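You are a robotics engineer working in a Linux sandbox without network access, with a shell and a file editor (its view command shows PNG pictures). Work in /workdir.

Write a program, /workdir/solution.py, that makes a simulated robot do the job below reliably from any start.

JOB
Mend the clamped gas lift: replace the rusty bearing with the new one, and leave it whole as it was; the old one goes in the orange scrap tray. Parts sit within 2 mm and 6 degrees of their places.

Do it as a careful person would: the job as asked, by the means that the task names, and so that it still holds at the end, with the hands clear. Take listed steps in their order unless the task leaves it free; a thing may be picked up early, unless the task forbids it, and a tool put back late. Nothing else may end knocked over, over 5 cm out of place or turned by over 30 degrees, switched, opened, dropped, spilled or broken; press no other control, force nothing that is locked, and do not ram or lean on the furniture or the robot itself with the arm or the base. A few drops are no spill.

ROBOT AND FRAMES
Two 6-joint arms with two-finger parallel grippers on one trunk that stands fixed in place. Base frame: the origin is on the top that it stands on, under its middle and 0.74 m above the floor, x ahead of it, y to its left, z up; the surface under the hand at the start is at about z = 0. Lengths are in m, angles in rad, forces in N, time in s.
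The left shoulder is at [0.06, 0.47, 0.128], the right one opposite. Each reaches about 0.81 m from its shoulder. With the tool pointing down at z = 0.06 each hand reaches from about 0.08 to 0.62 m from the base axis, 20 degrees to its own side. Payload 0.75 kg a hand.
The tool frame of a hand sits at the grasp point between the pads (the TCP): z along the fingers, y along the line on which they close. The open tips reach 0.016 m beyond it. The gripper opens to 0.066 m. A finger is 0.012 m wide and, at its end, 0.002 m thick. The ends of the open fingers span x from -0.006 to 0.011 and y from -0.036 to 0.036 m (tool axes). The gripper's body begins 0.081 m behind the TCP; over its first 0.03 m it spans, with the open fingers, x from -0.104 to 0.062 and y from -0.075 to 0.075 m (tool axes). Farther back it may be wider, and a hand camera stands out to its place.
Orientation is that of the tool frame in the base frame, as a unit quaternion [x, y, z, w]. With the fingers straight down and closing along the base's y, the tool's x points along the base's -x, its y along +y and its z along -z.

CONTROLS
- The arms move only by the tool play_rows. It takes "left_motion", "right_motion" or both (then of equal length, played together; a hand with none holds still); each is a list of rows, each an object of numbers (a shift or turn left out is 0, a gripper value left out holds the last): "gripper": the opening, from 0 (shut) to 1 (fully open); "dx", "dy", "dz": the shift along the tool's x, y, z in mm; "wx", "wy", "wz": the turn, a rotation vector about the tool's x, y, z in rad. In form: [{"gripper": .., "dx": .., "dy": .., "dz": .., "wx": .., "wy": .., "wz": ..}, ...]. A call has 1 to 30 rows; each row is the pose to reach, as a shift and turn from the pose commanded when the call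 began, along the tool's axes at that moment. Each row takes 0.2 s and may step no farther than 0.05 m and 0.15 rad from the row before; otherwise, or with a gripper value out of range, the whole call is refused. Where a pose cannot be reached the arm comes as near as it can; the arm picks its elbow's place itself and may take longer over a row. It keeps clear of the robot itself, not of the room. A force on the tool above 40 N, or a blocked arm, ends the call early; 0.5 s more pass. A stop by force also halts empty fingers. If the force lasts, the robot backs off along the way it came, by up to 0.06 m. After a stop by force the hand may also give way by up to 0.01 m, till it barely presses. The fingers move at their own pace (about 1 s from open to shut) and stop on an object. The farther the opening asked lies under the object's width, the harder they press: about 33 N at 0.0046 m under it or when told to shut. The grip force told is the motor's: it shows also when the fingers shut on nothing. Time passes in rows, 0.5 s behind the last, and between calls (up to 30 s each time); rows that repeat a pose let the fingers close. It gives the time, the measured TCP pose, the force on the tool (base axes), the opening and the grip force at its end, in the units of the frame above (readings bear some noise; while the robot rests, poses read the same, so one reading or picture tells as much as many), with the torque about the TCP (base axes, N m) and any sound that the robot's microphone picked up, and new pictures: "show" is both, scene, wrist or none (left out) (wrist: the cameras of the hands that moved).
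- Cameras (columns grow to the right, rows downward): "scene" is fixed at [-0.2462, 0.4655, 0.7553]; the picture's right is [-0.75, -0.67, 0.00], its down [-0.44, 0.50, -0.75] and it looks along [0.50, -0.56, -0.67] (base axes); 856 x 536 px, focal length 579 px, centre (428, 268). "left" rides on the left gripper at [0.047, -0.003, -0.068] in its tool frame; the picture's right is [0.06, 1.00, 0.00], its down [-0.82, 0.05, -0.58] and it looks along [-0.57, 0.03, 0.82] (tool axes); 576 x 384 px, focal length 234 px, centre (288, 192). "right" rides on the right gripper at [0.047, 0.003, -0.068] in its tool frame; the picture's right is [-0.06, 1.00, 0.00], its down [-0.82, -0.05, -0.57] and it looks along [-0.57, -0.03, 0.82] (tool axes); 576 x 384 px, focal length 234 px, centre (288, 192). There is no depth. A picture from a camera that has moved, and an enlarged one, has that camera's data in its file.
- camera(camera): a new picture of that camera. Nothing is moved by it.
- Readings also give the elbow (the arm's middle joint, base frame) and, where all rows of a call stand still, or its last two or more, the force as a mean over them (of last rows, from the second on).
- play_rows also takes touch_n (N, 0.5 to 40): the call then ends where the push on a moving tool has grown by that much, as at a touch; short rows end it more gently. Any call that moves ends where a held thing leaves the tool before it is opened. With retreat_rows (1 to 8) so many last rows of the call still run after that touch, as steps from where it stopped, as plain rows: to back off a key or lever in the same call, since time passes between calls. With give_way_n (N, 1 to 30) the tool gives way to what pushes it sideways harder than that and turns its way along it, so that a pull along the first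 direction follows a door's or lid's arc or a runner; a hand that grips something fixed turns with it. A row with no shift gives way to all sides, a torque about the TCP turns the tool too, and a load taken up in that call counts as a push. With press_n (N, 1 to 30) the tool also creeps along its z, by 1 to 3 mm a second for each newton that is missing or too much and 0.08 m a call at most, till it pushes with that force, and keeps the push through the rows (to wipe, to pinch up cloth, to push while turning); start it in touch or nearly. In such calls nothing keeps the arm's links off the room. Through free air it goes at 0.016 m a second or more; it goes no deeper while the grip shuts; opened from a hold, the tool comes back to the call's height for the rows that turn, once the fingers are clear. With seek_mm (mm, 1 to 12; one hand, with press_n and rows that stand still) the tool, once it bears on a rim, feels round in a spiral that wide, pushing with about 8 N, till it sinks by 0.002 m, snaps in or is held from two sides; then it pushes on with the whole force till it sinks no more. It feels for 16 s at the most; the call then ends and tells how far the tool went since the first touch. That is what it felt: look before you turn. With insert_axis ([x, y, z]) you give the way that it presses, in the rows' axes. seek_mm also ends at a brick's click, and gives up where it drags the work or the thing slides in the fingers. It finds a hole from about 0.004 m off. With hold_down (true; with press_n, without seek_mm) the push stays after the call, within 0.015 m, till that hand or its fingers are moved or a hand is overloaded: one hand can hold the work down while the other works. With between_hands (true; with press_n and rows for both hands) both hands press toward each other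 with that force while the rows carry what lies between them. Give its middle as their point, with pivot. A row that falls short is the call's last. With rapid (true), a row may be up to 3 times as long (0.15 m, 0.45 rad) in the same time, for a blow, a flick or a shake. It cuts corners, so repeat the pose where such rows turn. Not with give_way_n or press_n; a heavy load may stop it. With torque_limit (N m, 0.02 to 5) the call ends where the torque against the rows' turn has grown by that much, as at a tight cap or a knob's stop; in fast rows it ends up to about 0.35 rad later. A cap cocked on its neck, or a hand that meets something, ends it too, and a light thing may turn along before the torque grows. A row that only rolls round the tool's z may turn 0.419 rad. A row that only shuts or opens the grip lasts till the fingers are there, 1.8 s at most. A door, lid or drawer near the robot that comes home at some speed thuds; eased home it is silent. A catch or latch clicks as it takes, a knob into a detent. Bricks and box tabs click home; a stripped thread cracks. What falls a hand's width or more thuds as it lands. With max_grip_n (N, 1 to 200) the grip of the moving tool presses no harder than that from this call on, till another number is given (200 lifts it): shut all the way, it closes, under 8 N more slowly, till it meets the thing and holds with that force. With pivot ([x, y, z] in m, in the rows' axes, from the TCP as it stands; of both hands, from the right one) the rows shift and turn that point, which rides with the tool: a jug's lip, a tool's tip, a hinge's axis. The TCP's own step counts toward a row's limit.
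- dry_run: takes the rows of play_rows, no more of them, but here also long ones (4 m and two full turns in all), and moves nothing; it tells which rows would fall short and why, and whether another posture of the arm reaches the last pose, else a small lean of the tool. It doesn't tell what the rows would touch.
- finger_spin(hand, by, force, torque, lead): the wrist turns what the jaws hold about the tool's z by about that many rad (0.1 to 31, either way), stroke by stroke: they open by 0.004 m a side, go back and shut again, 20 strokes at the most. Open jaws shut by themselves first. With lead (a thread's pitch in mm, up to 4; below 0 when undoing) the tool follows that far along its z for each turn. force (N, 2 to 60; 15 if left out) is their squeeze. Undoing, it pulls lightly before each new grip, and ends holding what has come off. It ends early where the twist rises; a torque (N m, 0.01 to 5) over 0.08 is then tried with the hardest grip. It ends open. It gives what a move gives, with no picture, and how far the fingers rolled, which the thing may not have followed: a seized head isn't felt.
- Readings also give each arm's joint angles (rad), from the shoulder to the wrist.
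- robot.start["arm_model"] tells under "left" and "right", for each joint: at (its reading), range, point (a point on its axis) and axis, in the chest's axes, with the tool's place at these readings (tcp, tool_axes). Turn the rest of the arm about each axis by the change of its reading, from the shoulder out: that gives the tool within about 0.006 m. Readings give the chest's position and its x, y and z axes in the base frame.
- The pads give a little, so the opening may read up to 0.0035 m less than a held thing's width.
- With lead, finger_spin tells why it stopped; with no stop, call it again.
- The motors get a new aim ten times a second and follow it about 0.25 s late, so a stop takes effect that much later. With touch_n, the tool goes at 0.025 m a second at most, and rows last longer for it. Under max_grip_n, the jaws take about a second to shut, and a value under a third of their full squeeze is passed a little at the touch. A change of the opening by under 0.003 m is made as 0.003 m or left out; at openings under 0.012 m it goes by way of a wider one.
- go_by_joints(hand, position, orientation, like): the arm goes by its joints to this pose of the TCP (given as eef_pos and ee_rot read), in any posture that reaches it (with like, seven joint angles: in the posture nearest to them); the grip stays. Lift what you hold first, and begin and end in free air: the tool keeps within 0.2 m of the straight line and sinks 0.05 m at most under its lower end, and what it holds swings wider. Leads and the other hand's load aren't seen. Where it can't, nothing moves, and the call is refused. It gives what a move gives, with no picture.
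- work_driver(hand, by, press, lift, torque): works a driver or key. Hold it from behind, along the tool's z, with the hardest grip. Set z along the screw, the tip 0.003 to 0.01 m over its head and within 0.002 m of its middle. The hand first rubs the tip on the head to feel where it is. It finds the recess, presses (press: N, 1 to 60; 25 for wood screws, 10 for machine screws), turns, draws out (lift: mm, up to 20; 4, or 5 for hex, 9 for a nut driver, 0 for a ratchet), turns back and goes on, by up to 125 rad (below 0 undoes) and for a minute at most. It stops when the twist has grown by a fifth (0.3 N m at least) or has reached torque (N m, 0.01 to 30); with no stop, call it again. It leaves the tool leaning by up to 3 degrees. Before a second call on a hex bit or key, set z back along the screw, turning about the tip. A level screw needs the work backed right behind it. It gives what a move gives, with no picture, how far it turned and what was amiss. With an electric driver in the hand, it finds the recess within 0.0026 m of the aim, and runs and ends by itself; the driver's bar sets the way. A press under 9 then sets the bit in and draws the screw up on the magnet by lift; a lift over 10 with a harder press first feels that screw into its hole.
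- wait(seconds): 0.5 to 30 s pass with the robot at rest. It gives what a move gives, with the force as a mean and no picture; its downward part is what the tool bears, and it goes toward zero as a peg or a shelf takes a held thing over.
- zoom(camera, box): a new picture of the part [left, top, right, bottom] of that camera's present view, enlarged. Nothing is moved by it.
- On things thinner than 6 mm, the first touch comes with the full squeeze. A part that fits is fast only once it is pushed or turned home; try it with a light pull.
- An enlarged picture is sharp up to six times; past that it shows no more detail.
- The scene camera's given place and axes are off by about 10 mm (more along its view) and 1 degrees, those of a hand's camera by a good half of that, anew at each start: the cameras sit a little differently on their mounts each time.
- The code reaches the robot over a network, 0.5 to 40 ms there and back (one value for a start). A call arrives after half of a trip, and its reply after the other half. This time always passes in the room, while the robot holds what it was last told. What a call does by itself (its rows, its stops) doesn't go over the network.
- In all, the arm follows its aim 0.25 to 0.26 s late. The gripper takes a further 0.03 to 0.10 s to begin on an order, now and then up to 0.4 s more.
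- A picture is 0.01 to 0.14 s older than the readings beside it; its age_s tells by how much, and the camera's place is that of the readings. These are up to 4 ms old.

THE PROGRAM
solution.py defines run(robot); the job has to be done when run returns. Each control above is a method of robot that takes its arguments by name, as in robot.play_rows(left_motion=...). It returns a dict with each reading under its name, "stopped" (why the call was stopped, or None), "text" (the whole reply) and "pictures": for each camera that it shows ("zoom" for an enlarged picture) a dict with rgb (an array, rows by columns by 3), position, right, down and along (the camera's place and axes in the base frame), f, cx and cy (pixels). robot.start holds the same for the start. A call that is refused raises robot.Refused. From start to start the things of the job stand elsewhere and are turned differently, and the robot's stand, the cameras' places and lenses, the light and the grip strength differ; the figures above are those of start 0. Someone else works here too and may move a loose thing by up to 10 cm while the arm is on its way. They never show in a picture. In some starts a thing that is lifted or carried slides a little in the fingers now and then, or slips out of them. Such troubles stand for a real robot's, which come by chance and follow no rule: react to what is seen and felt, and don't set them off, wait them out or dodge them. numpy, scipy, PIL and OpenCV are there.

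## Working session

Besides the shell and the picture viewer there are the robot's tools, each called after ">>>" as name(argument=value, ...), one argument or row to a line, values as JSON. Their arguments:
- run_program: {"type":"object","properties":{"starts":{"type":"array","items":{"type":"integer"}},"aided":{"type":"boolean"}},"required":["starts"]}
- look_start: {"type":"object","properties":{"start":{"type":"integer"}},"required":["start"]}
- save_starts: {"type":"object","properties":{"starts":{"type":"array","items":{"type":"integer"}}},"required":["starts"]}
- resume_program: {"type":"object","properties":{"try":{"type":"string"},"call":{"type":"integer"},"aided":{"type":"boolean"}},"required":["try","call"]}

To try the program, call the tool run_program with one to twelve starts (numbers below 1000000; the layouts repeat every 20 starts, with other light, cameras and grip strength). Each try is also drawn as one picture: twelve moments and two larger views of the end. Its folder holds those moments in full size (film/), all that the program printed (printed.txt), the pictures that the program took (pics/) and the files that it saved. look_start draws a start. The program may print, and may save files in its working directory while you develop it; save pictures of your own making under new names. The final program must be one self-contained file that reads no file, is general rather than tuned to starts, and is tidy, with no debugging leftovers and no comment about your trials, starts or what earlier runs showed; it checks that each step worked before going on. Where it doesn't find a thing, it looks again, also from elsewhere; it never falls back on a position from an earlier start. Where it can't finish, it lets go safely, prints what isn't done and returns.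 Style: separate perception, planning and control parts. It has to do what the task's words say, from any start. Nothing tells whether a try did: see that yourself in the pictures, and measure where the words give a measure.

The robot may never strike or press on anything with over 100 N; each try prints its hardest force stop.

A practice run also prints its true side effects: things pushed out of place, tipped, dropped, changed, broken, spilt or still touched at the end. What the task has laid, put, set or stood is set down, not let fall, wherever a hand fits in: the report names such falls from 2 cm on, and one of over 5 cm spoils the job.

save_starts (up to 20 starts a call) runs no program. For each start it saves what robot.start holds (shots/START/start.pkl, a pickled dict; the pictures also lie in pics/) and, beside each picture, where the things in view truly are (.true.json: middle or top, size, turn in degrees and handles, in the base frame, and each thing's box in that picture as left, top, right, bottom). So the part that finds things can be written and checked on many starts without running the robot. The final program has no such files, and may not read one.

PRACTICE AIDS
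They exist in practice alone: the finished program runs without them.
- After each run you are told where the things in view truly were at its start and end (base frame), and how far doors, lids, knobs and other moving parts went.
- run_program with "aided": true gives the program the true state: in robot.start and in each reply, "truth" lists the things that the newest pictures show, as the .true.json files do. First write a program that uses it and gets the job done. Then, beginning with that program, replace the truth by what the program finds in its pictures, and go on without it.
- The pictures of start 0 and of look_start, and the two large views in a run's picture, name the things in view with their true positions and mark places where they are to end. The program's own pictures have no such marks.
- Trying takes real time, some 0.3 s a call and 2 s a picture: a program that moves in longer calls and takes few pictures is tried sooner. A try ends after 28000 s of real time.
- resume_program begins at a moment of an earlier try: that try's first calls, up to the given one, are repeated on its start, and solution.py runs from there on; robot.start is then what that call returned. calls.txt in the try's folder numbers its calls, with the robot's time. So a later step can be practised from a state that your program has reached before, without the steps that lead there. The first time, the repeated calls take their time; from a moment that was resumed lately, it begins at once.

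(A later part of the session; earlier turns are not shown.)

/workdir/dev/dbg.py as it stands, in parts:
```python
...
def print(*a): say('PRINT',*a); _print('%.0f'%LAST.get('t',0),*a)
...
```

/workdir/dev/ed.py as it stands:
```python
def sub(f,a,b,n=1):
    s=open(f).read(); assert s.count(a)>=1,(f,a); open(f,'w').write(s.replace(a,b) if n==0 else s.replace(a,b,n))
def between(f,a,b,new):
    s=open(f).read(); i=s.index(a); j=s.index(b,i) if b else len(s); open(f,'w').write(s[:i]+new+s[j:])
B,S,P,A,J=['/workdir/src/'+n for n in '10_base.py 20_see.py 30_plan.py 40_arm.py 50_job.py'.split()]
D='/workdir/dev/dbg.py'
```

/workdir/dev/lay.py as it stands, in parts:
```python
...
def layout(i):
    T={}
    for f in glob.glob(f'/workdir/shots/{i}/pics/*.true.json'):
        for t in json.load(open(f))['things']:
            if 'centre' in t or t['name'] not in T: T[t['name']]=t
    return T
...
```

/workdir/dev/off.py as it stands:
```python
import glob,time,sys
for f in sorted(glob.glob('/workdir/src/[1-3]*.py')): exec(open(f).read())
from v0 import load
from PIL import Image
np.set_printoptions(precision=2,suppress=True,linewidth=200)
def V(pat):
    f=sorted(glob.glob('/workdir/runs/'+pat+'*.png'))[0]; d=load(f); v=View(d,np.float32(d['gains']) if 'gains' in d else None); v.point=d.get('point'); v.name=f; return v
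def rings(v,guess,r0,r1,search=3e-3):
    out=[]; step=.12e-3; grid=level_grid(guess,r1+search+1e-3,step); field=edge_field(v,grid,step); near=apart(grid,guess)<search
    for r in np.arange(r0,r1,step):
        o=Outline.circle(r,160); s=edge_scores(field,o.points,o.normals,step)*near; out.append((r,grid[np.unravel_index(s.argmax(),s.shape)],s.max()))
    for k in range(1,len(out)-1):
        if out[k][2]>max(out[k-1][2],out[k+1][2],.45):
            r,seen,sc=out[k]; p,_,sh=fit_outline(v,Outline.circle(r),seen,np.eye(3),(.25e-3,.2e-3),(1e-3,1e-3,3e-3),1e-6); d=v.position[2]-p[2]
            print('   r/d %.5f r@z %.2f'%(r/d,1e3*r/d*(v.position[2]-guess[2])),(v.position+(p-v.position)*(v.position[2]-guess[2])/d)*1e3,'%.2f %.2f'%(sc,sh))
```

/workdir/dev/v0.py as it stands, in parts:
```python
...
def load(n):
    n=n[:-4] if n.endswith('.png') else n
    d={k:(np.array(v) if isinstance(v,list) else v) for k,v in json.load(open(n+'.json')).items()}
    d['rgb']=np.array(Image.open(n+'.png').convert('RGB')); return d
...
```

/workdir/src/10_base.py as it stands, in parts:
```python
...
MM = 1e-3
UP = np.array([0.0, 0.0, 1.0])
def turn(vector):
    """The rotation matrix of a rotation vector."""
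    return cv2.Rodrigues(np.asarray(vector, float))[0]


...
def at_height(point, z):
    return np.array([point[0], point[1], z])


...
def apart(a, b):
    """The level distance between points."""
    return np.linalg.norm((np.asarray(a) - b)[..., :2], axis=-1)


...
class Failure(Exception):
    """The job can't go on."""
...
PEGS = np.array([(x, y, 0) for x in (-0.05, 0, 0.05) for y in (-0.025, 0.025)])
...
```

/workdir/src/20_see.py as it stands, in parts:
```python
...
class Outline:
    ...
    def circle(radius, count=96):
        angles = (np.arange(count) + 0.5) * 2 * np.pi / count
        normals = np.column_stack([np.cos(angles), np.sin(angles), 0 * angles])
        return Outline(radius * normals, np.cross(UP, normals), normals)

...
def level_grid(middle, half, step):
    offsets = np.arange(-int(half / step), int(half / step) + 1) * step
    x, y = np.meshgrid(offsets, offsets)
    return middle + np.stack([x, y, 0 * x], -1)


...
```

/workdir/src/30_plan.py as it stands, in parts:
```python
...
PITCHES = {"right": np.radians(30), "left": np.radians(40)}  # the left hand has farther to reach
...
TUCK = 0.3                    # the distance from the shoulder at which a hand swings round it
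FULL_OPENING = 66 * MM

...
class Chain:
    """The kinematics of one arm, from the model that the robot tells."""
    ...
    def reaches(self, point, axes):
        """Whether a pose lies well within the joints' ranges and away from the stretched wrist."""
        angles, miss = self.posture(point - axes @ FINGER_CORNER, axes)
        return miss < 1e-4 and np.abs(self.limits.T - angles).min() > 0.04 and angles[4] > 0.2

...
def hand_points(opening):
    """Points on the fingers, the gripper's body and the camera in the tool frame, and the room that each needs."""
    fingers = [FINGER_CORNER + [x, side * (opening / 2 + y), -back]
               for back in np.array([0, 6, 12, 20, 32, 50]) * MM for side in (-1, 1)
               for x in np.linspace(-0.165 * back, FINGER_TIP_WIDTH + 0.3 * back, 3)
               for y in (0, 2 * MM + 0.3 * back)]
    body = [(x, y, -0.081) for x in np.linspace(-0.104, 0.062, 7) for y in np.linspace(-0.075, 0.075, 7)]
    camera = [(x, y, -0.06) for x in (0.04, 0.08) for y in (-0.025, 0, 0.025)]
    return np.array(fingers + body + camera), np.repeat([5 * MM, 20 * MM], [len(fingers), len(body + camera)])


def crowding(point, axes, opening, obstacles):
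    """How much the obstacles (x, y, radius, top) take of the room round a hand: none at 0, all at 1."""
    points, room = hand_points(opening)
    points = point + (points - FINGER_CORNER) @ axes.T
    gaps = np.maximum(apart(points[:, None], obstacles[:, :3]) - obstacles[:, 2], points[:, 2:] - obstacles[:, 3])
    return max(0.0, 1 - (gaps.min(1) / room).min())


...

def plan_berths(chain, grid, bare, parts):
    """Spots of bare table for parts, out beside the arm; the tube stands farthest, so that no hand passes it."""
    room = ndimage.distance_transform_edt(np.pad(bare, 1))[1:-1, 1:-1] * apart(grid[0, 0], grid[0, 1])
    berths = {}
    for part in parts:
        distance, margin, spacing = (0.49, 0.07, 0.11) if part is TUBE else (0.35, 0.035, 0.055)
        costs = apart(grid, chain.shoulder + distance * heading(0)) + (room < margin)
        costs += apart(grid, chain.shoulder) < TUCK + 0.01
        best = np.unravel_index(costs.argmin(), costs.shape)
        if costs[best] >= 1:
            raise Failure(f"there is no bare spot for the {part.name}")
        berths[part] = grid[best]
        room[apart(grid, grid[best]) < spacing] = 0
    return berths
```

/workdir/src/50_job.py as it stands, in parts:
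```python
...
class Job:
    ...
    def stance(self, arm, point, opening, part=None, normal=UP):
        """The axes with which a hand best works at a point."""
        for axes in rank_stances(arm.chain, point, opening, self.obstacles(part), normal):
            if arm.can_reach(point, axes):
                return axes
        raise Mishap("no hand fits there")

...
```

View /workdir/m.png

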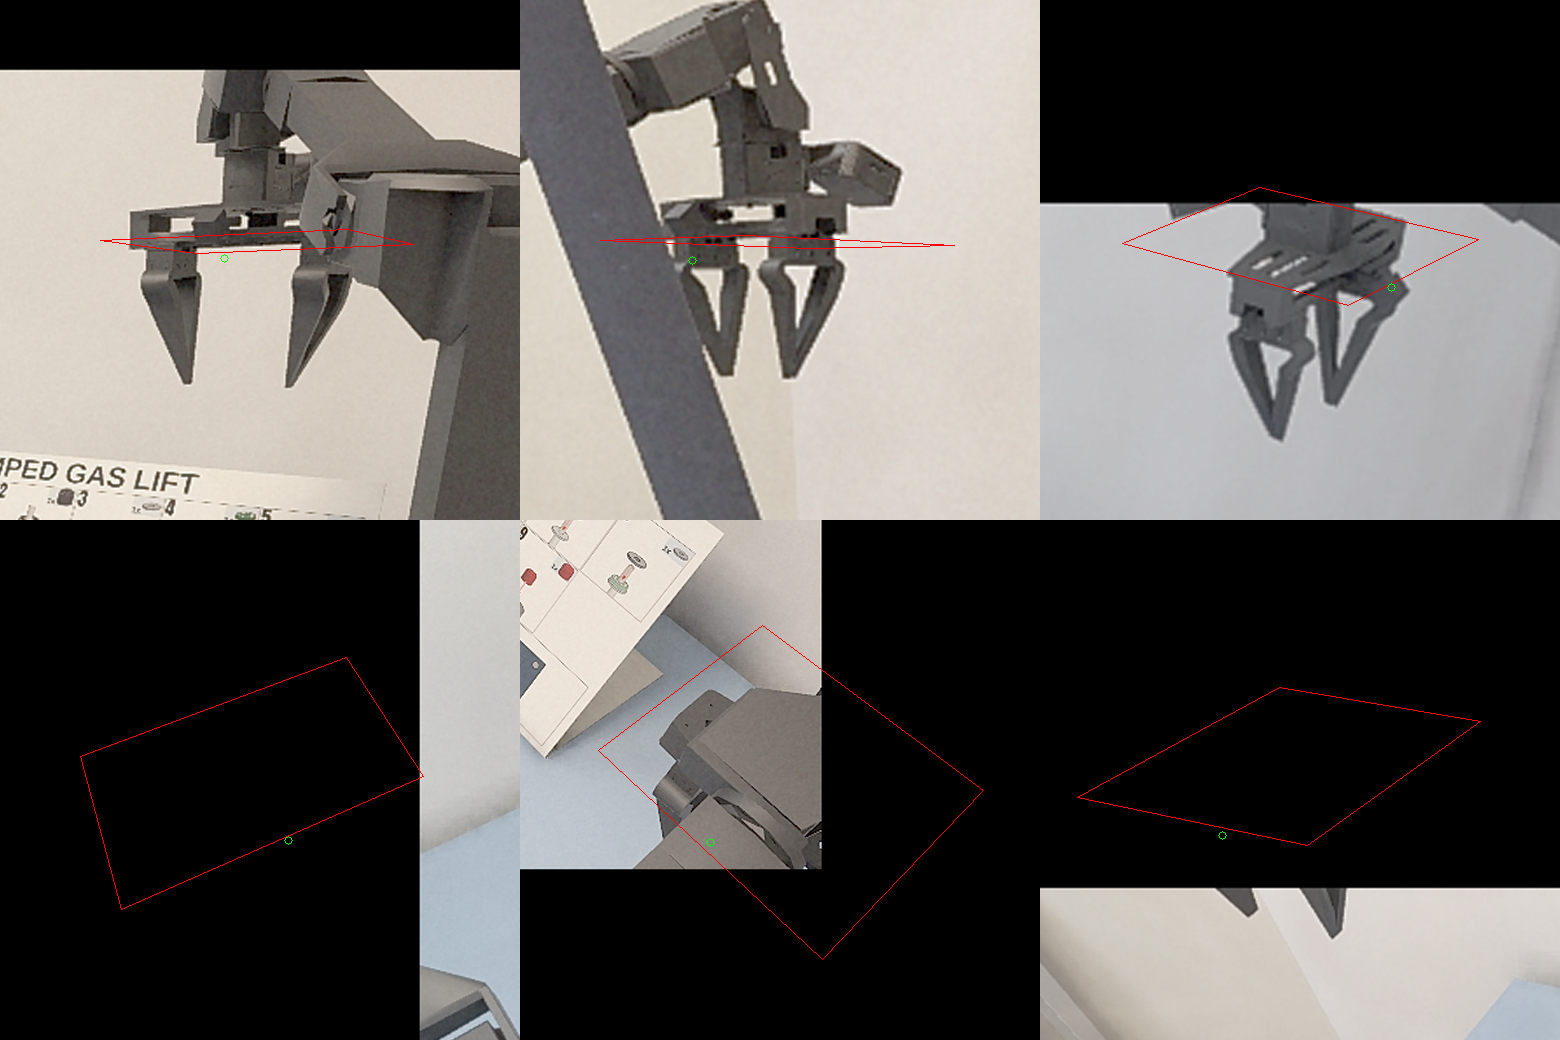

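```bash
cd /workdir/dev && python3 - <<'E'
from ed import *
between(P,"    body = [(x, y, -0.081)","def crowding(",'''    rail = [(x, y, -0.075) for x in (-0.025, 0, 0.025) for y in np.linspace(-0.075, 0.075, 9)]
    housing = [(x, y, -0.095) for x in np.linspace(-0.104, -0.04, 5) for y in np.linspace(-0.03, 0.03, 5)]
    camera = [(x, y, -0.06) for x in (0.04, 0.065) for y in (-0.025, 0, 0.025)]
    body = rail + housing + camera
    return np.array(fingers + body), np.repeat([5 * MM, 20 * MM], [len(fingers), len(body)])


''')
between(P,"def plan_berths(",None,'''def plan_berths(chain, grid, bare, tip, obstacles, parts):
    """Spots of bare table for parts, as near to the lift as leaves the hand free; the tube is placed first."""
    room = ndimage.distance_transform_edt(np.pad(bare, 1))[1:-1, 1:-1] * apart(grid[0, 0], grid[0, 1])
    room[apart(grid, chain.shoulder) < NEAREST_BERTH] = 0
    berths = {}
    for part in parts:
        spots = grid[room > part.radius + 0.018]
        for spot in spots[np.argsort(apart(spots, tip))]:
            point, axes = spot + max(part.height - part.hold, 0) * UP, chain.stance(spot)
            if crowding(point, axes, FULL_OPENING, obstacles, 1.3) == 0 and chain.reaches(point, axes):
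                break
        else:
            raise Failure(f"there is no bare spot for the {part.name}")
        berths[part] = spot
        obstacles = np.vstack([obstacles, [*spot[:2], part.radius + 5 * MM, spot[2] + part.height]])
        room[apart(grid, spot) < part.radius + 0.04] = 0
    return berths


''')
sub(P,"def crowding(point, axes, opening, obstacles):","def crowding(point, axes, opening, obstacles, caution=1.0):")
sub(P,"(gaps.min(1) / room).min())","(gaps.min(1) / room).min() / caution)")
sub(P,"FULL_OPENING = 66","NEAREST_BERTH = 0.28           # from the shoulder\nFULL_OPENING = 66")
E
cat > b5.py <<'E'
from off import *
import pickle, lay
ims=[]
for i in range(20):
    st=pickle.load(open(f'/workdir/shots/{i}/start.pkl','rb')); T=lay.layout(i)
    ch=Chain(st['arm_model']['right'],np.array(st['chest position']),PITCHES['right'])
    L=np.array([*T['retaining cap']['centre'][:2],.207]); Bc=at_height(L+[-.02,-.21,0],.006); tr=T['orange scrap tray']
    grid=level_grid(at_height(ch.shoulder+[.3,.3,0],0),.45,5e-3)
    def rect(c,yaw,a,b):
        d=(grid-np.array([c[0],c[1],0]))@turn(np.radians(yaw)*UP); return (abs(d[...,0])<a/2)&(abs(d[...,1])<b/2)
    lf=T.get('leaflet',dict(centre=[L[0]+.2,L[1]-.03],yaw=-88))
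    paper=rect(lf['centre'],lf['yaw'],.42,.17)
    bare=~(paper|rect(L,90,.13,.09)|rect(Bc,90,.175,.095)|rect(tr.get('centre') or tr['top'],tr['yaw'],.14,.11)|(apart(grid,np.zeros(3))<.07)|(grid[...,0]<-.07)|(grid[...,1]<-.6)|(apart(grid,ch.shoulder)<.13))
    ob=[(*L[:2],.03,.215),(*L[:2],.065,.04),(0,0,.05,.5)]+[(*p[:2],r*MM,.006+t*MM) for r,t in((7,12),(3,20)) for p in Bc+PEGS@turn(np.pi/2*UP).T]+[(*p[:2],.01,.27) for p in grid[::4,::4][paper[::4,::4]]]
    t=time.time(); b=plan_berths(ch,grid,bare,L,np.array(ob),(TUBE,CAP,BRASS,RING,STEEL,NEW))
    print(i,'%.1fs'%(time.time()-t),[((v-L)[:2]*1e3).round().astype(int).tolist() for v in b.values()],[round(apart(v,ch.shoulder)*1e3) for v in b.values()])
    im=np.dstack([bare*120+60]*3).astype('u1'); im=cv2.resize(im,None,fx=2,fy=2,interpolation=0)
    for (p,v),c in zip(b.items(),[(0,0,0),(255,0,0),(255,255,0),(255,128,0),(255,255,255),(0,255,0)]): cv2.circle(im,tuple(((v-grid[0,0])[:2]/2.5e-3).astype(int)),int(p.radius/2.5e-3),c,-1)
    ims.append(im[::-1][20:320,:260])
Image.fromarray(np.vstack([np.hstack(ims[k:k+7]) for k in (0,7,13)])).save('../m.png')
E
python3 b5.py
```

```text
0 3.9s [[-85, -50], [65, -160], [-105, -150], [-145, -115], [65, -210], [-100, -205]] [482, 441, 380, 407, 401, 328]
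1 5.5s [[-85, -30], [130, -55], [-95, -110], [140, -105], [-160, -75], [60, -200]] [374, 486, 298, 463, 306, 345]
2 5.8s [[-90, -45], [-105, -140], [-150, -110], [60, -205], [-205, -95], [-140, 185]] [388, 293, 313, 330, 325, 607]
3 4.5s [[-85, -40], [-100, -120], [-155, -95], [-100, -170], [-150, 150], [-205, -75]] [457, 377, 385, 331, 626, 397]
4 3.9s [[-90, -35], [-95, -115], [-165, -80], [-100, -165], [-155, -135], [60, -205]] [413, 338, 348, 291, 297, 369]
5 5.5s [[-90, -35], [-95, -115], [-165, -80], [80, -175], [-100, -165], [-150, -140]] [413, 338, 348, 403, 291, 294]
6 6.2s [[-85, -40], [-100, -120], [110, -120], [65, -165], [-155, -95], [-100, -170]] [457, 377, 495, 431, 385, 331]
7 4.3s [[-85, -40], [55, -195], [-200, -90], [-230, -45], [0, 235], [-120, 215]] [346, 301, 280, 327, 634, 589]
8 10.7s [[-90, -40], [55, -190], [-210, -90], [-115, 205], [120, -205], [-240, -5]] [345, 304, 281, 580, 351, 368]
9 4.5s [[-85, -40], [-200, -90], [-230, -45], [-125, 215], [5, 260], [-270, -10]] [346, 280, 327, 589, 659, 369]
10 3.6s [[-90, -40], [-100, -120], [-160, -95], [-100, -170], [-150, 150], [-160, -150]] [455, 377, 383, 331, 626, 330]
11 9.8s [[-90, -30], [-90, -110], [-155, -90], [60, -200], [-205, -70], [-230, -20]] [372, 300, 293, 345, 302, 350]
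12 3.1s [[-90, -40], [-100, -120], [-160, -95], [-100, -170], [60, -205], [-160, -150]] [455, 377, 383, 331, 400, 330]
13 5.2s [[-90, -40], [-100, -120], [110, -120], [65, -165], [-160, -95], [-100, -170]] [455, 377, 495, 431, 383, 331]
14 4.0s [[-85, -55], [-105, -160], [-150, -120], [-205, -110], [-80, 220], [-150, 180]] [419, 312, 350, 366, 693, 650]
15 6.0s [[-90, -30], [-90, -110], [-155, -90], [-205, -70], [-230, -20], [40, 230]] [372, 300, 293, 302, 350, 662]
16 3.0s [[-90, -35], [-95, -115], [-165, -80], [-100, -165], [-155, -135], [60, -205]] [413, 338, 348, 291, 297, 369]
17 5.9s [[-85, -40], [-100, -120], [-155, -95], [-100, -170], [-205, -75], [-160, -150]] [457, 377, 385, 331, 397, 330]
18 4.2s [[-90, -40], [-100, -120], [-160, -95], [-100, -170], [-160, -150], [-210, -80]] [455, 377, 383, 331, 330, 391]
19 7.3s [[-85, -40], [-100, -120], [65, -165], [-155, -95], [-100, -170], [-150, 150]] [457, 377, 431, 385, 331, 626]
```

View /workdir/m.png

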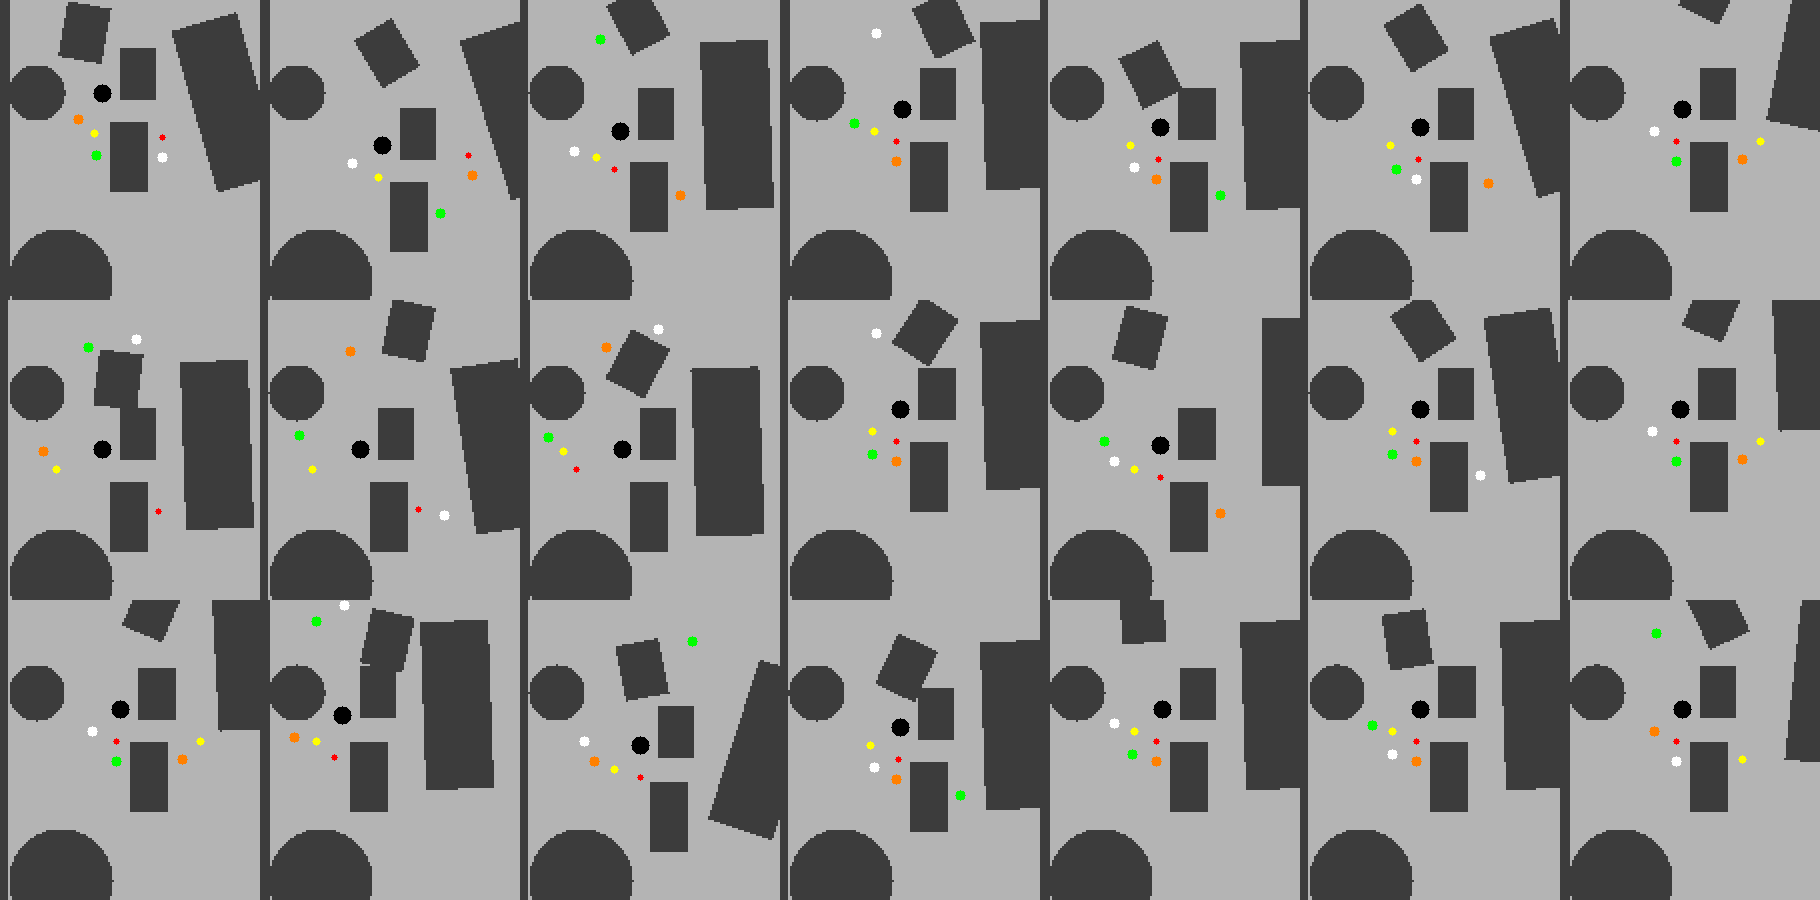

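```bash
cd /workdir; ls; ls src dev runs | head -120; wc -l src/*; cat mk.sh
```

```text
__pycache__
dev
m.png
mk.sh
mont.py
old
pics
runs
shots
solution.py
src
start0
dev:
a1.py
a10.py
a11.py
a12.py
a13.py
a14.py
a15.py
a16.py
a2.py
a3.py
a4.py
a5.py
a6.py
a7.py
a8.py
a9.py
b1.py
b2.py
b3.py
b4.py
b5.py
chain.py
ctl0.py
dbg.py
e1.py
e10.py
e11.py
e2.py
e3.py
e4.py
e5.py
e6.py
e7.py
e8.py
e9.py
ed.py
exp.py
kin.py
lay.py
lib0.py
off.py
v0.py

runs:
002_start7
003_start2
004_start3
004_start4
005_start2
006_start2
006_start3
006_start4
007_start0
007_start4
008_start0
008_start2
008_start3
008_start4
009_start2
010_start2
011_start2
012_start2
013_start2
014_start0
014_start1
014_start2
014_start3
015_start0
015_start1
015_start2
015_start3
015_start4
015_start9
016_start0
016_start1
016_start2
016_start3
017_start0
017_start1
017_start2
017_start3
018_start1
018_start2
018_start21
018_start22
019_start0
019_start1
019_start10
019_start11
019_start5
019_start6
019_start7
019_start8

src:
10_base.py
20_see.py
30_plan.py
40_arm.py
50_job.py
  106 src/10_base.py
  316 src/20_see.py
  200 src/30_plan.py
  188 src/40_arm.py
  315 src/50_job.py
 1125 total
#!/bin/bash
cd /workdir
if [ "$1" = final ]; then cat src/[1-5]*.py > solution.py; else cat src/[1-5]*.py dev/dbg.py ${1:+dev/$1.py} > solution.py; fi
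python3 -m py_compile solution.py; python3 -m pyflakes solution.py 2>/dev/null
```

```bash
cd /workdir; cat src/10_base.py src/20_see.py
```

```text
"""Mends a clamped gas lift: takes it apart, swaps the rusty bearing for the new one and builds it up again.

The file has five parts: the things of the job, perception, planning, control, and the job's steps.
Both hands work leaning forward, so that their cameras look straight down past the pads.
"""
from collections import namedtuple

import cv2
import numpy as np
from scipy import ndimage
from scipy.spatial.transform import Rotation

MM = 1e-3
UP = np.array([0.0, 0.0, 1.0])


def turn(vector):
    """The rotation matrix of a rotation vector."""
    return cv2.Rodrigues(np.asarray(vector, float))[0]


def turn_of(matrix):
    """The rotation vector of a rotation matrix."""
    return Rotation.from_matrix(matrix).as_rotvec()


def unit(vectors):
    return vectors / np.linalg.norm(vectors, axis=-1, keepdims=True)


def wrap(angle):
    return (angle + np.pi) % (2 * np.pi) - np.pi


def at_height(point, z):
    return np.array([point[0], point[1], z])


def heading(azimuth):
    return np.array([np.cos(azimuth), np.sin(azimuth), 0.0])


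def apart(a, b):
    """The level distance between points."""
    return np.linalg.norm((np.asarray(a) - b)[..., :2], axis=-1)


class Mishap(Exception):
    """A step went wrong, and may be tried again."""


class Failure(Exception):
    """The job can't go on."""


# ---------------------------------------------------------------------------------------------------------
# The things of the job
# ---------------------------------------------------------------------------------------------------------

class Part:
    """A round part of the lift; its measures are given in mm.

    rims: its outer edges as seen from above, each as radius and depth under its top.
    height, mouth: how far its top lies over its foot, and over where the rod enters it.
    seat: how far its top lies over the rod's tip in the whole lift.
    hold: how far under its top the pads take it.
    sag: how far its weight pulls a hand down."""

    def __init__(self, name, paint, rims, height, mouth, seat, hold, sag=0):
        self.name, self.paint = name, paint
        self.rims = np.array(rims) * MM
        self.radius = self.rims[:, 0].max()
        self.height, self.mouth, self.seat, self.hold, self.sag = np.array([height, mouth, seat, hold, sag]) * MM


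CAP = Part("retaining cap", "red", [(8.05, 0), (9.6, 1.6)], 16, 16, 8, 11)
BRASS = Part("brass washer", "brass", [(11.8, 0)], 4, 4, -9, 4)
TUBE = Part("outer tube", "black", [(23.5, 0.8)], 121, 3, -13, 48, sag=7)
RING = Part("cushion ring", "orange", [(12.5, 0)], 8, 8, -16, 5.5)
STEEL = Part("thrust washer", "steel", [(14.4, 0)], 3, 3, -24, 4.5)
RUSTY = Part("rusty bearing", "rust", [(13, 0)], 6, 5, -28, 4)
NEW = Part("new bearing", "green", [(13, 0)], 6, 5, -28, 4)

ROD_RIMS = np.array([(2.8, 0), (4, 1.2)]) * MM
ROD_HEIGHT = 0.207
PLATE_SIZE, PLATE_HEIGHT = (0.12, 0.08), 8 * MM
BOARD_SIZE, BOARD_HEIGHT = (0.17, 0.09), 6 * MM
PEGS = np.array([(x, y, 0) for x in (-0.05, 0, 0.05) for y in (-0.025, 0.025)])
TRAY_SIZE, TRAY_HEIGHT, TRAY_FLOOR = (0.13, 0.10), 28 * MM, 4 * MM
LEAFLET_HEIGHT = 0.27

TABLE_COLOUR = np.array([0.59, 0.65, 0.72])
PAINTS = {  # the ranges of hue, saturation and value, in a light that gives the table its colour
    "red": ((-15, 10), (0.5, 1), (0.2, 9)),
    "orange": ((11, 38), (0.62, 1), (0.25, 9)),
    "rust": ((8, 32), (0.35, 1), (0.1, 0.85)),
    "brass": ((28, 62), (0.3, 1), (0.1, 9)),
    "wood": ((24, 50), (0.28, 0.66), (0.25, 9)),
    "green": ((85, 170), (0.18, 1), (0.15, 9)),
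    "steel": ((-60, 300), (0, 0.3), (0.1, 9)),
    "black": ((-60, 300), (0, 1), (0, 0.33)),
    "paper": ((-30, 90), (0, 0.25), (0.55, 9)),
    "table": ((185, 235), (0.07, 0.45), (0.42, 9)),
}


# ---------------------------------------------------------------------------------------------------------
# Perception
# ---------------------------------------------------------------------------------------------------------

WORK_MIDDLE, WORK_REACH = np.array([0.3, 0.0, 0.0]), 0.45

Sighting = namedtuple("Sighting", "place axes share")


class View:
    """A picture, with the place and the axes of its camera in the base frame."""

    def __init__(self, picture, gains=None):
        self.rgb = np.asarray(picture["rgb"], np.float32)[..., :3]
        self.focal = float(picture["f"])
        self.middle = np.array([picture["cx"], picture["cy"]], float)
        self.position = np.array(picture["position"], float)
        self.axes = Rotation.from_matrix(
            np.column_stack([picture["right"], picture["down"], picture["along"]])).as_matrix()
        self.gains = self.balance() if gains is None else gains

    def project(self, points):
        local = (np.asarray(points) - self.position) @ self.axes
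        return self.middle + self.focal * local[..., :2] / np.maximum(local[..., 2:], 1e-4)

    def on_level(self, points, z):
        """Where the lines of sight to some points meet the height z."""
        rays = points - self.position
        return self.position + rays * (z - self.position[2]) / rays[..., 2:]

    def shows(self, points, margin=2):
        pixels = self.project(points)
        size = np.array(self.rgb.shape[1::-1])
        return np.all((pixels > margin) & (pixels < size - margin), axis=-1)

    def pixel_size(self, point):
        return float((np.asarray(point) - self.position) @ self.axes[:, 2]) / self.focal

    def sample(self, points, blur=0.0):
        """The colours at a two-dimensional array of points."""
        image = cv2.GaussianBlur(self.rgb, (0, 0), blur) if blur > 0.3 else self.rgb
        pixels = (self.project(points) - 0.5).astype(np.float32)
        return cv2.remap(image, pixels[..., 0], pixels[..., 1], cv2.INTER_LINEAR,
                         borderMode=cv2.BORDER_REPLICATE)

    def balance(self):
        """The gains that give the table, the bluest of the bright surfaces, its own colour."""
        colours = self.rgb[::4, ::4].reshape(-1, 3) + 1
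        bright = colours[colours[:, 2] > 0.6 * np.percentile(colours[:, 2], 90)]
        blue = bright[:, 1:].mean(1) / bright[:, 0]
        table = bright[blue > np.percentile(blue, 97) - 0.07]
        return (TABLE_COLOUR / np.median(table, axis=0)).astype(np.float32)

    def painted(self, points, paint):
        """Which of a two-dimensional array of points show a paint."""
        tones = cv2.cvtColor(self.sample(points, 0.7) * self.gains, cv2.COLOR_RGB2HSV)
        tones[..., 0] = (tones[..., 0] + 60) % 360 - 60
        low, high = np.array(PAINTS[paint]).T
        return np.all((tones >= low) & (tones <= high), axis=-1) & self.shows(points)


class Outline:
    """Points along an edge, each with the edge's direction and its outward normal."""

    def __init__(self, points, tangents, normals):
        self.points, self.tangents, self.normals = points, tangents, normals

    @staticmethod
    def circle(radius, count=96):
        angles = (np.arange(count) + 0.5) * 2 * np.pi / count
        normals = np.column_stack([np.cos(angles), np.sin(angles), 0 * angles])
        return Outline(radius * normals, np.cross(UP, normals), normals)

    @staticmethod
    def circles(rims):
        return Outline.join([Outline.circle(radius).placed(-below * UP) for radius, below in rims])

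    @staticmethod
    def line(start, end, normal, count):
        points = np.linspace(start, end, count)
        return Outline(points, np.tile(unit(points[-1] - points[0]), (count, 1)),
                       np.tile(np.asarray(normal, float), (count, 1)))

    @staticmethod
    def rectangle(size, corner=4 * MM):
        sides = []
        for across, along in ((0, 1), (1, 0)):
            reach = np.eye(3)[along] * (size[along] / 2 - corner)
            for normal in (np.eye(3)[across], -np.eye(3)[across]):
                middle = normal * size[across] / 2
                sides.append(Outline.line(middle - reach, middle + reach, normal, int(size[along] / (3 * MM))))
        return Outline.join(sides)

    @staticmethod
    def join(outlines):
        return Outline(*(np.concatenate([getattr(o, name) for o in outlines])
                         for name in ("points", "tangents", "normals")))

    def placed(self, position, axes=np.eye(3)):
        return Outline(position + self.points @ axes.T, self.tangents @ axes.T, self.normals @ axes.T)


def level_grid(middle, half, step):
    offsets = np.arange(-int(half / step), int(half / step) + 1) * step
    x, y = np.meshgrid(offsets, offsets)
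    return middle + np.stack([x, y, 0 * x], -1)


def edge_field(view, grid, step, paint=None):
    """How edge-like each grid point is, as the cosine and sine of twice the edge's direction; and its paint."""
    pixel = view.pixel_size(grid[len(grid) // 2, len(grid) // 2])
    image = np.sqrt(view.sample(grid, max(0.8, 0.7 * step / pixel)) + 10)
    dx = cv2.Sobel(image, cv2.CV_32F, 1, 0) / 8
    dy = cv2.Sobel(image, cv2.CV_32F, 0, 1) / 8
    field = np.stack([(dx * dx - dy * dy).sum(-1), 2 * (dx * dy).sum(-1)], -1)
    strength = np.linalg.norm(field, axis=-1, keepdims=True)
    floor = max(12 * np.percentile(strength, 35), 0.004)
    gain = np.sqrt(strength) / (np.sqrt(strength) + np.sqrt(floor)) / (strength + floor)
    painted = view.painted(grid, paint) if paint else np.zeros(grid.shape[:2])
    return np.dstack([field * gain * view.shows(grid)[..., None], painted]).astype(np.float32)


def edge_scores(field, points, normals, step):
    """How well a field agrees with a level outline that has its paint inside, for its middle at each grid point."""
    half = int(1.03 * np.abs(points[:, :2]).max() / step) + 1
    kernel = np.zeros((2 * half + 1, 2 * half + 1, 3), np.float32)
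    nx, ny = normals[:, :2].T
    edge = np.column_stack([nx * nx - ny * ny, 2 * nx * ny, 0 * nx])
    for scale, weights in ((1, edge), (0.97, 0.6 * UP), (1.03, -0.6 * UP)):
        columns, rows = np.round(scale * points[:, :2] / step).astype(int).T + half
        np.add.at(kernel, (rows, columns), weights / len(nx))
    return np.pad(cv2.matchTemplate(field, kernel, cv2.TM_CCORR), half)


def match_outline(view, outline, guess, search, depth, turns, step, paint=None):
    """The place near guess, and the one of some turns, at which an outline agrees best with the picture."""
    size = np.linalg.norm(outline.points[:, :2], axis=1).max()
    count = int(size * depth / (view.position[2] - guess[2]) / step + 0.7)
    grid = level_grid(guess, 1.04 * (size + count * step) + search + 3 * step, step)
    field, near = edge_field(view, grid, step, paint), apart(grid, guess) <= search + step
    best = (-1.0, guess, turns[0])
    for axes in turns:
        placed = outline.placed(guess, axes)
        points = view.on_level(placed.points, guess[2]) - guess
        for scale in 1 + step / size * np.arange(-count, count + 1):
            scores = edge_scores(field, scale * points, placed.normals, step) * near
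            if scores.max() > best[0]:
                seen = grid[np.unravel_index(scores.argmax(), scores.shape)]
                best = (scores.max(), view.position + (seen - view.position) / scale, axes)
    return best[1:]


def trace_edges(view, outline, reach, darker_inside):
    """Looks for the edge near each point of an outline.

    Gives which points have one, and for each the normal of the plane through the camera and that
    edge, and the shift along this normal that brings the point into the plane."""
    step = 0.4 * view.pixel_size(outline.points.mean(0))
    across = np.arange(-int(reach / step) - 10, int(reach / step) + 11) * step
    lines = outline.points[:, None] + across[:, None] * outline.normals[:, None]
    colours = sum(view.sample(lines + k * step * outline.tangents[:, None]) for k in (-6, -3, 0, 3, 6)) / 5
    slope = ndimage.gaussian_filter1d(colours, 2.5, axis=1, order=1)[:, 9:-9]
    slope = slope.mean(-1) if darker_inside else np.linalg.norm(slope, axis=-1)
    peak = slope[:, 1:-1].argmax(1) + 1
    before, top, after = (slope[np.arange(len(peak)), peak + k] for k in (-1, 0, 1))
    found = (top > 0.5) & (top > before) & (top >= after) & view.shows(outline.points)
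    fine = 0.5 * (before - after) / np.minimum(before - 2 * top + after, -1e-6)
    edges = outline.points + (across[9:-9][peak] + step * np.clip(fine, -1, 1))[:, None] * outline.normals
    planes = unit(np.cross(edges - view.position, outline.tangents))
    return found, planes, ((view.position - outline.points) * planes).sum(1)


def robust_solve(rows, values, noise, prior):
    """Solves rows @ x = values, discounting outliers; prior is the expected size of each x."""
    weights = np.ones(len(values))
    for spread in (8, 4, 2, 1, 1, 1):
        normal = rows.T @ (rows * weights[:, None]) + np.diag((noise / np.asarray(prior)) ** 2)
        x = np.linalg.solve(normal, rows.T @ (weights * values))
        weights = 1 / (1 + ((rows @ x - values) / (spread * noise)) ** 2) ** 2
    return x


def fit_outline(view, outline, place, axes, reaches, shift, tilt, darker_inside=False, layers=1):
    """Moves an outline onto its edges, by about shift and tilt at most; tells the share of it that lies on one.

    Of an outline in several layers, such as the rims of a chamfer, any layer counts."""
    start, start_axes = place, axes
    prior = np.concatenate([np.broadcast_to(shift, 3), np.broadcast_to(tilt, 3)])
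    noise = 0.7 * view.pixel_size(outline.placed(place, axes).points.mean(0))
    change = np.zeros(6)
    for reach in reaches:
        placed = outline.placed(place, axes)
        found, planes, gaps = trace_edges(view, placed, reach, darker_inside)
        rows = np.hstack([planes, np.cross(placed.points - place, planes)])
        change = robust_solve(rows[found], (gaps + rows @ change)[found], noise, prior)
        place, axes = start + change[:3], turn(change[3:]) @ start_axes
    found, _, gaps = trace_edges(view, outline.placed(place, axes), reaches[-1], darker_inside)
    on_edge = found & (np.abs(gaps) < 1.5 * noise + 0.1 * MM)
    return Sighting(place, axes, float(on_edge.reshape(layers, -1).any(0).mean()))


UPRIGHT = [np.eye(3)]
LEANING = UPRIGHT + [turn(np.radians(tilt) * heading(azimuth)) for tilt in (15, 24, 32, 40)
                     for azimuth in np.radians(np.arange(0, 360, 20))]


def find_round(view, guess, rims, paint, search, depth, turns=UPRIGHT):
    """The top of a round thing with these rims, within search of guess and within depth of its height."""
    outline = Outline.circles(rims)
    step = max(1.3 * view.pixel_size(guess), 0.16 * MM)
    top, axes = match_outline(view, outline, guess, search, depth, turns, step, paint)
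    return fit_outline(view, outline, top, axes, (2 * step, 1.5 * step, 1.5 * step), (MM, MM, 0.3 * depth),
                       1e-6 if turns is UPRIGHT else 0.1, layers=len(rims))


def find_rectangle(view, guess, size, search, yaws):
    """The middle and the axes of a nearly level rectangle near guess."""
    outline = Outline.rectangle(size)
    middle, axes = match_outline(view, outline, guess, search, 8 * MM, [turn(yaw * UP) for yaw in yaws], 1.5 * MM)
    return fit_outline(view, outline, middle, axes, (5 * MM, 3 * MM, 2 * MM, 1.5 * MM, 1.2 * MM), 0.01, 0.05)


def find_patch(view, paint, near, within, area, gap=0.0):
    """The patch of a paint, at the height of near, that comes closest to an area; None if none is like it.

    Pieces within gap of each other are one. Its axes follow its longer side; its share tells how close it comes."""
    step = np.sqrt(area) / 30
    grid = level_grid(near, within, step)
    mask = cv2.morphologyEx(view.painted(grid, paint).astype(np.uint8), cv2.MORPH_OPEN, np.ones((3, 3)))
    mask = cv2.morphologyEx(mask, cv2.MORPH_CLOSE, np.ones((5 + 2 * int(gap / step / 2),) * 2))
    patches = []
    for contour in cv2.findContours(mask, cv2.RETR_EXTERNAL, cv2.CHAIN_APPROX_NONE)[0]:
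        ratio = max(cv2.contourArea(cv2.convexHull(contour)), 1) * step ** 2 / area
        middle, (length, width), yaw = cv2.minAreaRect(contour)
        patches.append(Sighting(grid[0, 0] + step * np.append(middle, 0),
                                turn(np.radians(yaw + 90 * (width > length)) * UP), min(ratio, 1 / ratio)))
    return max((patch for patch in patches if patch.share > 0.45), key=lambda patch: patch.share, default=None)


def find_board(view, near=WORK_MIDDLE, within=WORK_REACH):
    return find_patch(view, "wood", at_height(near, BOARD_HEIGHT), within, np.prod(BOARD_SIZE))


def find_tray(view, near=WORK_MIDDLE, within=WORK_REACH, gap=0.0):
    return find_patch(view, "orange", at_height(near, 0.8 * TRAY_HEIGHT), within, np.prod(TRAY_SIZE), gap)


def find_lift(view):
    """The tip of the whole lift's rod, from the red cap on the black tube; None if the view doesn't show them."""
    grid = level_grid(WORK_MIDDLE + ROD_HEIGHT * UP, WORK_REACH, 3 * MM)
    across = 0.7 * TUBE.radius * unit(np.cross(grid - view.position + 1e-6, UP))
    tube = np.mean([view.painted(grid - below * UP + side * across, TUBE.paint)
                    for below in (0.03, 0.06, 0.09, 0.12) for side in (-1, 1)], axis=0)
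    scores = ndimage.uniform_filter(view.painted(grid, CAP.paint) * tube, 6)
    best = np.unravel_index(scores.argmax(), scores.shape)
    return Sighting(grid[best], np.eye(3), scores[best]) if scores[best] > 0.35 else None


def paint_share(view, part, sighting):
    """How much of a part's top has the part's paint."""
    radii = np.linspace(0.5, 0.92, 5) * part.rims[0, 0]
    points = np.array([Outline.circle(radius, 24).placed(sighting.place, sighting.axes).points for radius in radii])
    return view.painted(points, part.paint).mean()


def spot_part(view, part, near, within, count):
    """The likeliest places of a part's top in a wide view, the best first."""
    step = max(view.pixel_size(near), MM)
    grid = level_grid(near, within, step)
    rim = Outline.circle(part.radius)
    edges = edge_scores(edge_field(view, grid, step), rim.points, rim.normals, step)
    paint = ndimage.uniform_filter(view.painted(grid, part.paint).astype(float), int(1.6 * part.radius / step))
    scores = (edges + 0.1) * (paint + 0.05) * (paint > 0.15)
    peaks = (scores == ndimage.maximum_filter(scores, int(2 * part.radius / step))) & (scores > 0.1)
    return grid[peaks][np.argsort(-scores[peaks])][:count]


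def map_table(views, middle, half, step):
    """A grid over the table, which of its points are bare table, and which are hidden by the leaflet."""
    grid = level_grid(at_height(middle, 0), half, step)
    bare = np.any([view.painted(grid, "table") for view in views], axis=0)
    paper = np.any([view.painted(grid, "paper") for view in views], axis=0) & ~bare
    return grid, ndimage.median_filter(bare, 3), ndimage.binary_opening(paper, np.ones((4, 4)))


FINGER_CORNER = np.array([-5 * MM, 0.0, 16 * MM])
FINGER_TIP_WIDTH = 10 * MM
PAD_THICKNESS = 0.5 * MM
FINGER_UNDERSIDE = unit(np.array([-0.165, 0.0, -1.0]))


def finger_outline(opening):
    """The tip edge and the lower edge of both pads, in the tool frame."""
    edges = []
    for side in (-1, 1):
        corner = FINGER_CORNER + [0, side * (opening / 2 + PAD_THICKNESS), 0]
        tip = np.array([FINGER_TIP_WIDTH, 0, 0])
        edges.append(Outline.line(corner + 0.1 * tip, corner + 0.9 * tip, [0, -side, 0], 20))
        edges.append(Outline.line(corner + 2 * MM * FINGER_UNDERSIDE, corner + 26 * MM * FINGER_UNDERSIDE,
                                  [0, -side, 0], 24))
    return Outline.join(edges)


def find_fingers(view, tcp, axes, opening):
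    """The tool's place and axes as the picture shows them."""
    fingers = finger_outline(opening)
    outline = fingers.placed(tcp, axes)
    steps = np.arange(-20, 21, 1.6) * MM
    shifts = np.stack(np.meshgrid(steps, steps, steps), -1).reshape(-1, 3) @ view.axes.T
    points, normals = outline.points[::3], outline.normals[::3]
    inside, outside = (view.sample(shifts[:, None] + points + k * 1.2 * MM * normals, 2).mean(-1) for k in (-1, 1))
    contrast = np.clip((outside - inside) / (outside + inside + 1), 0, 0.4).mean(1)
    return fit_outline(view, fingers, tcp + shifts[contrast.argmax()], axes,
                       (2.5 * MM, 1.5 * MM, MM, 0.6 * MM), 0.02, 0.003, darker_inside=True)
```

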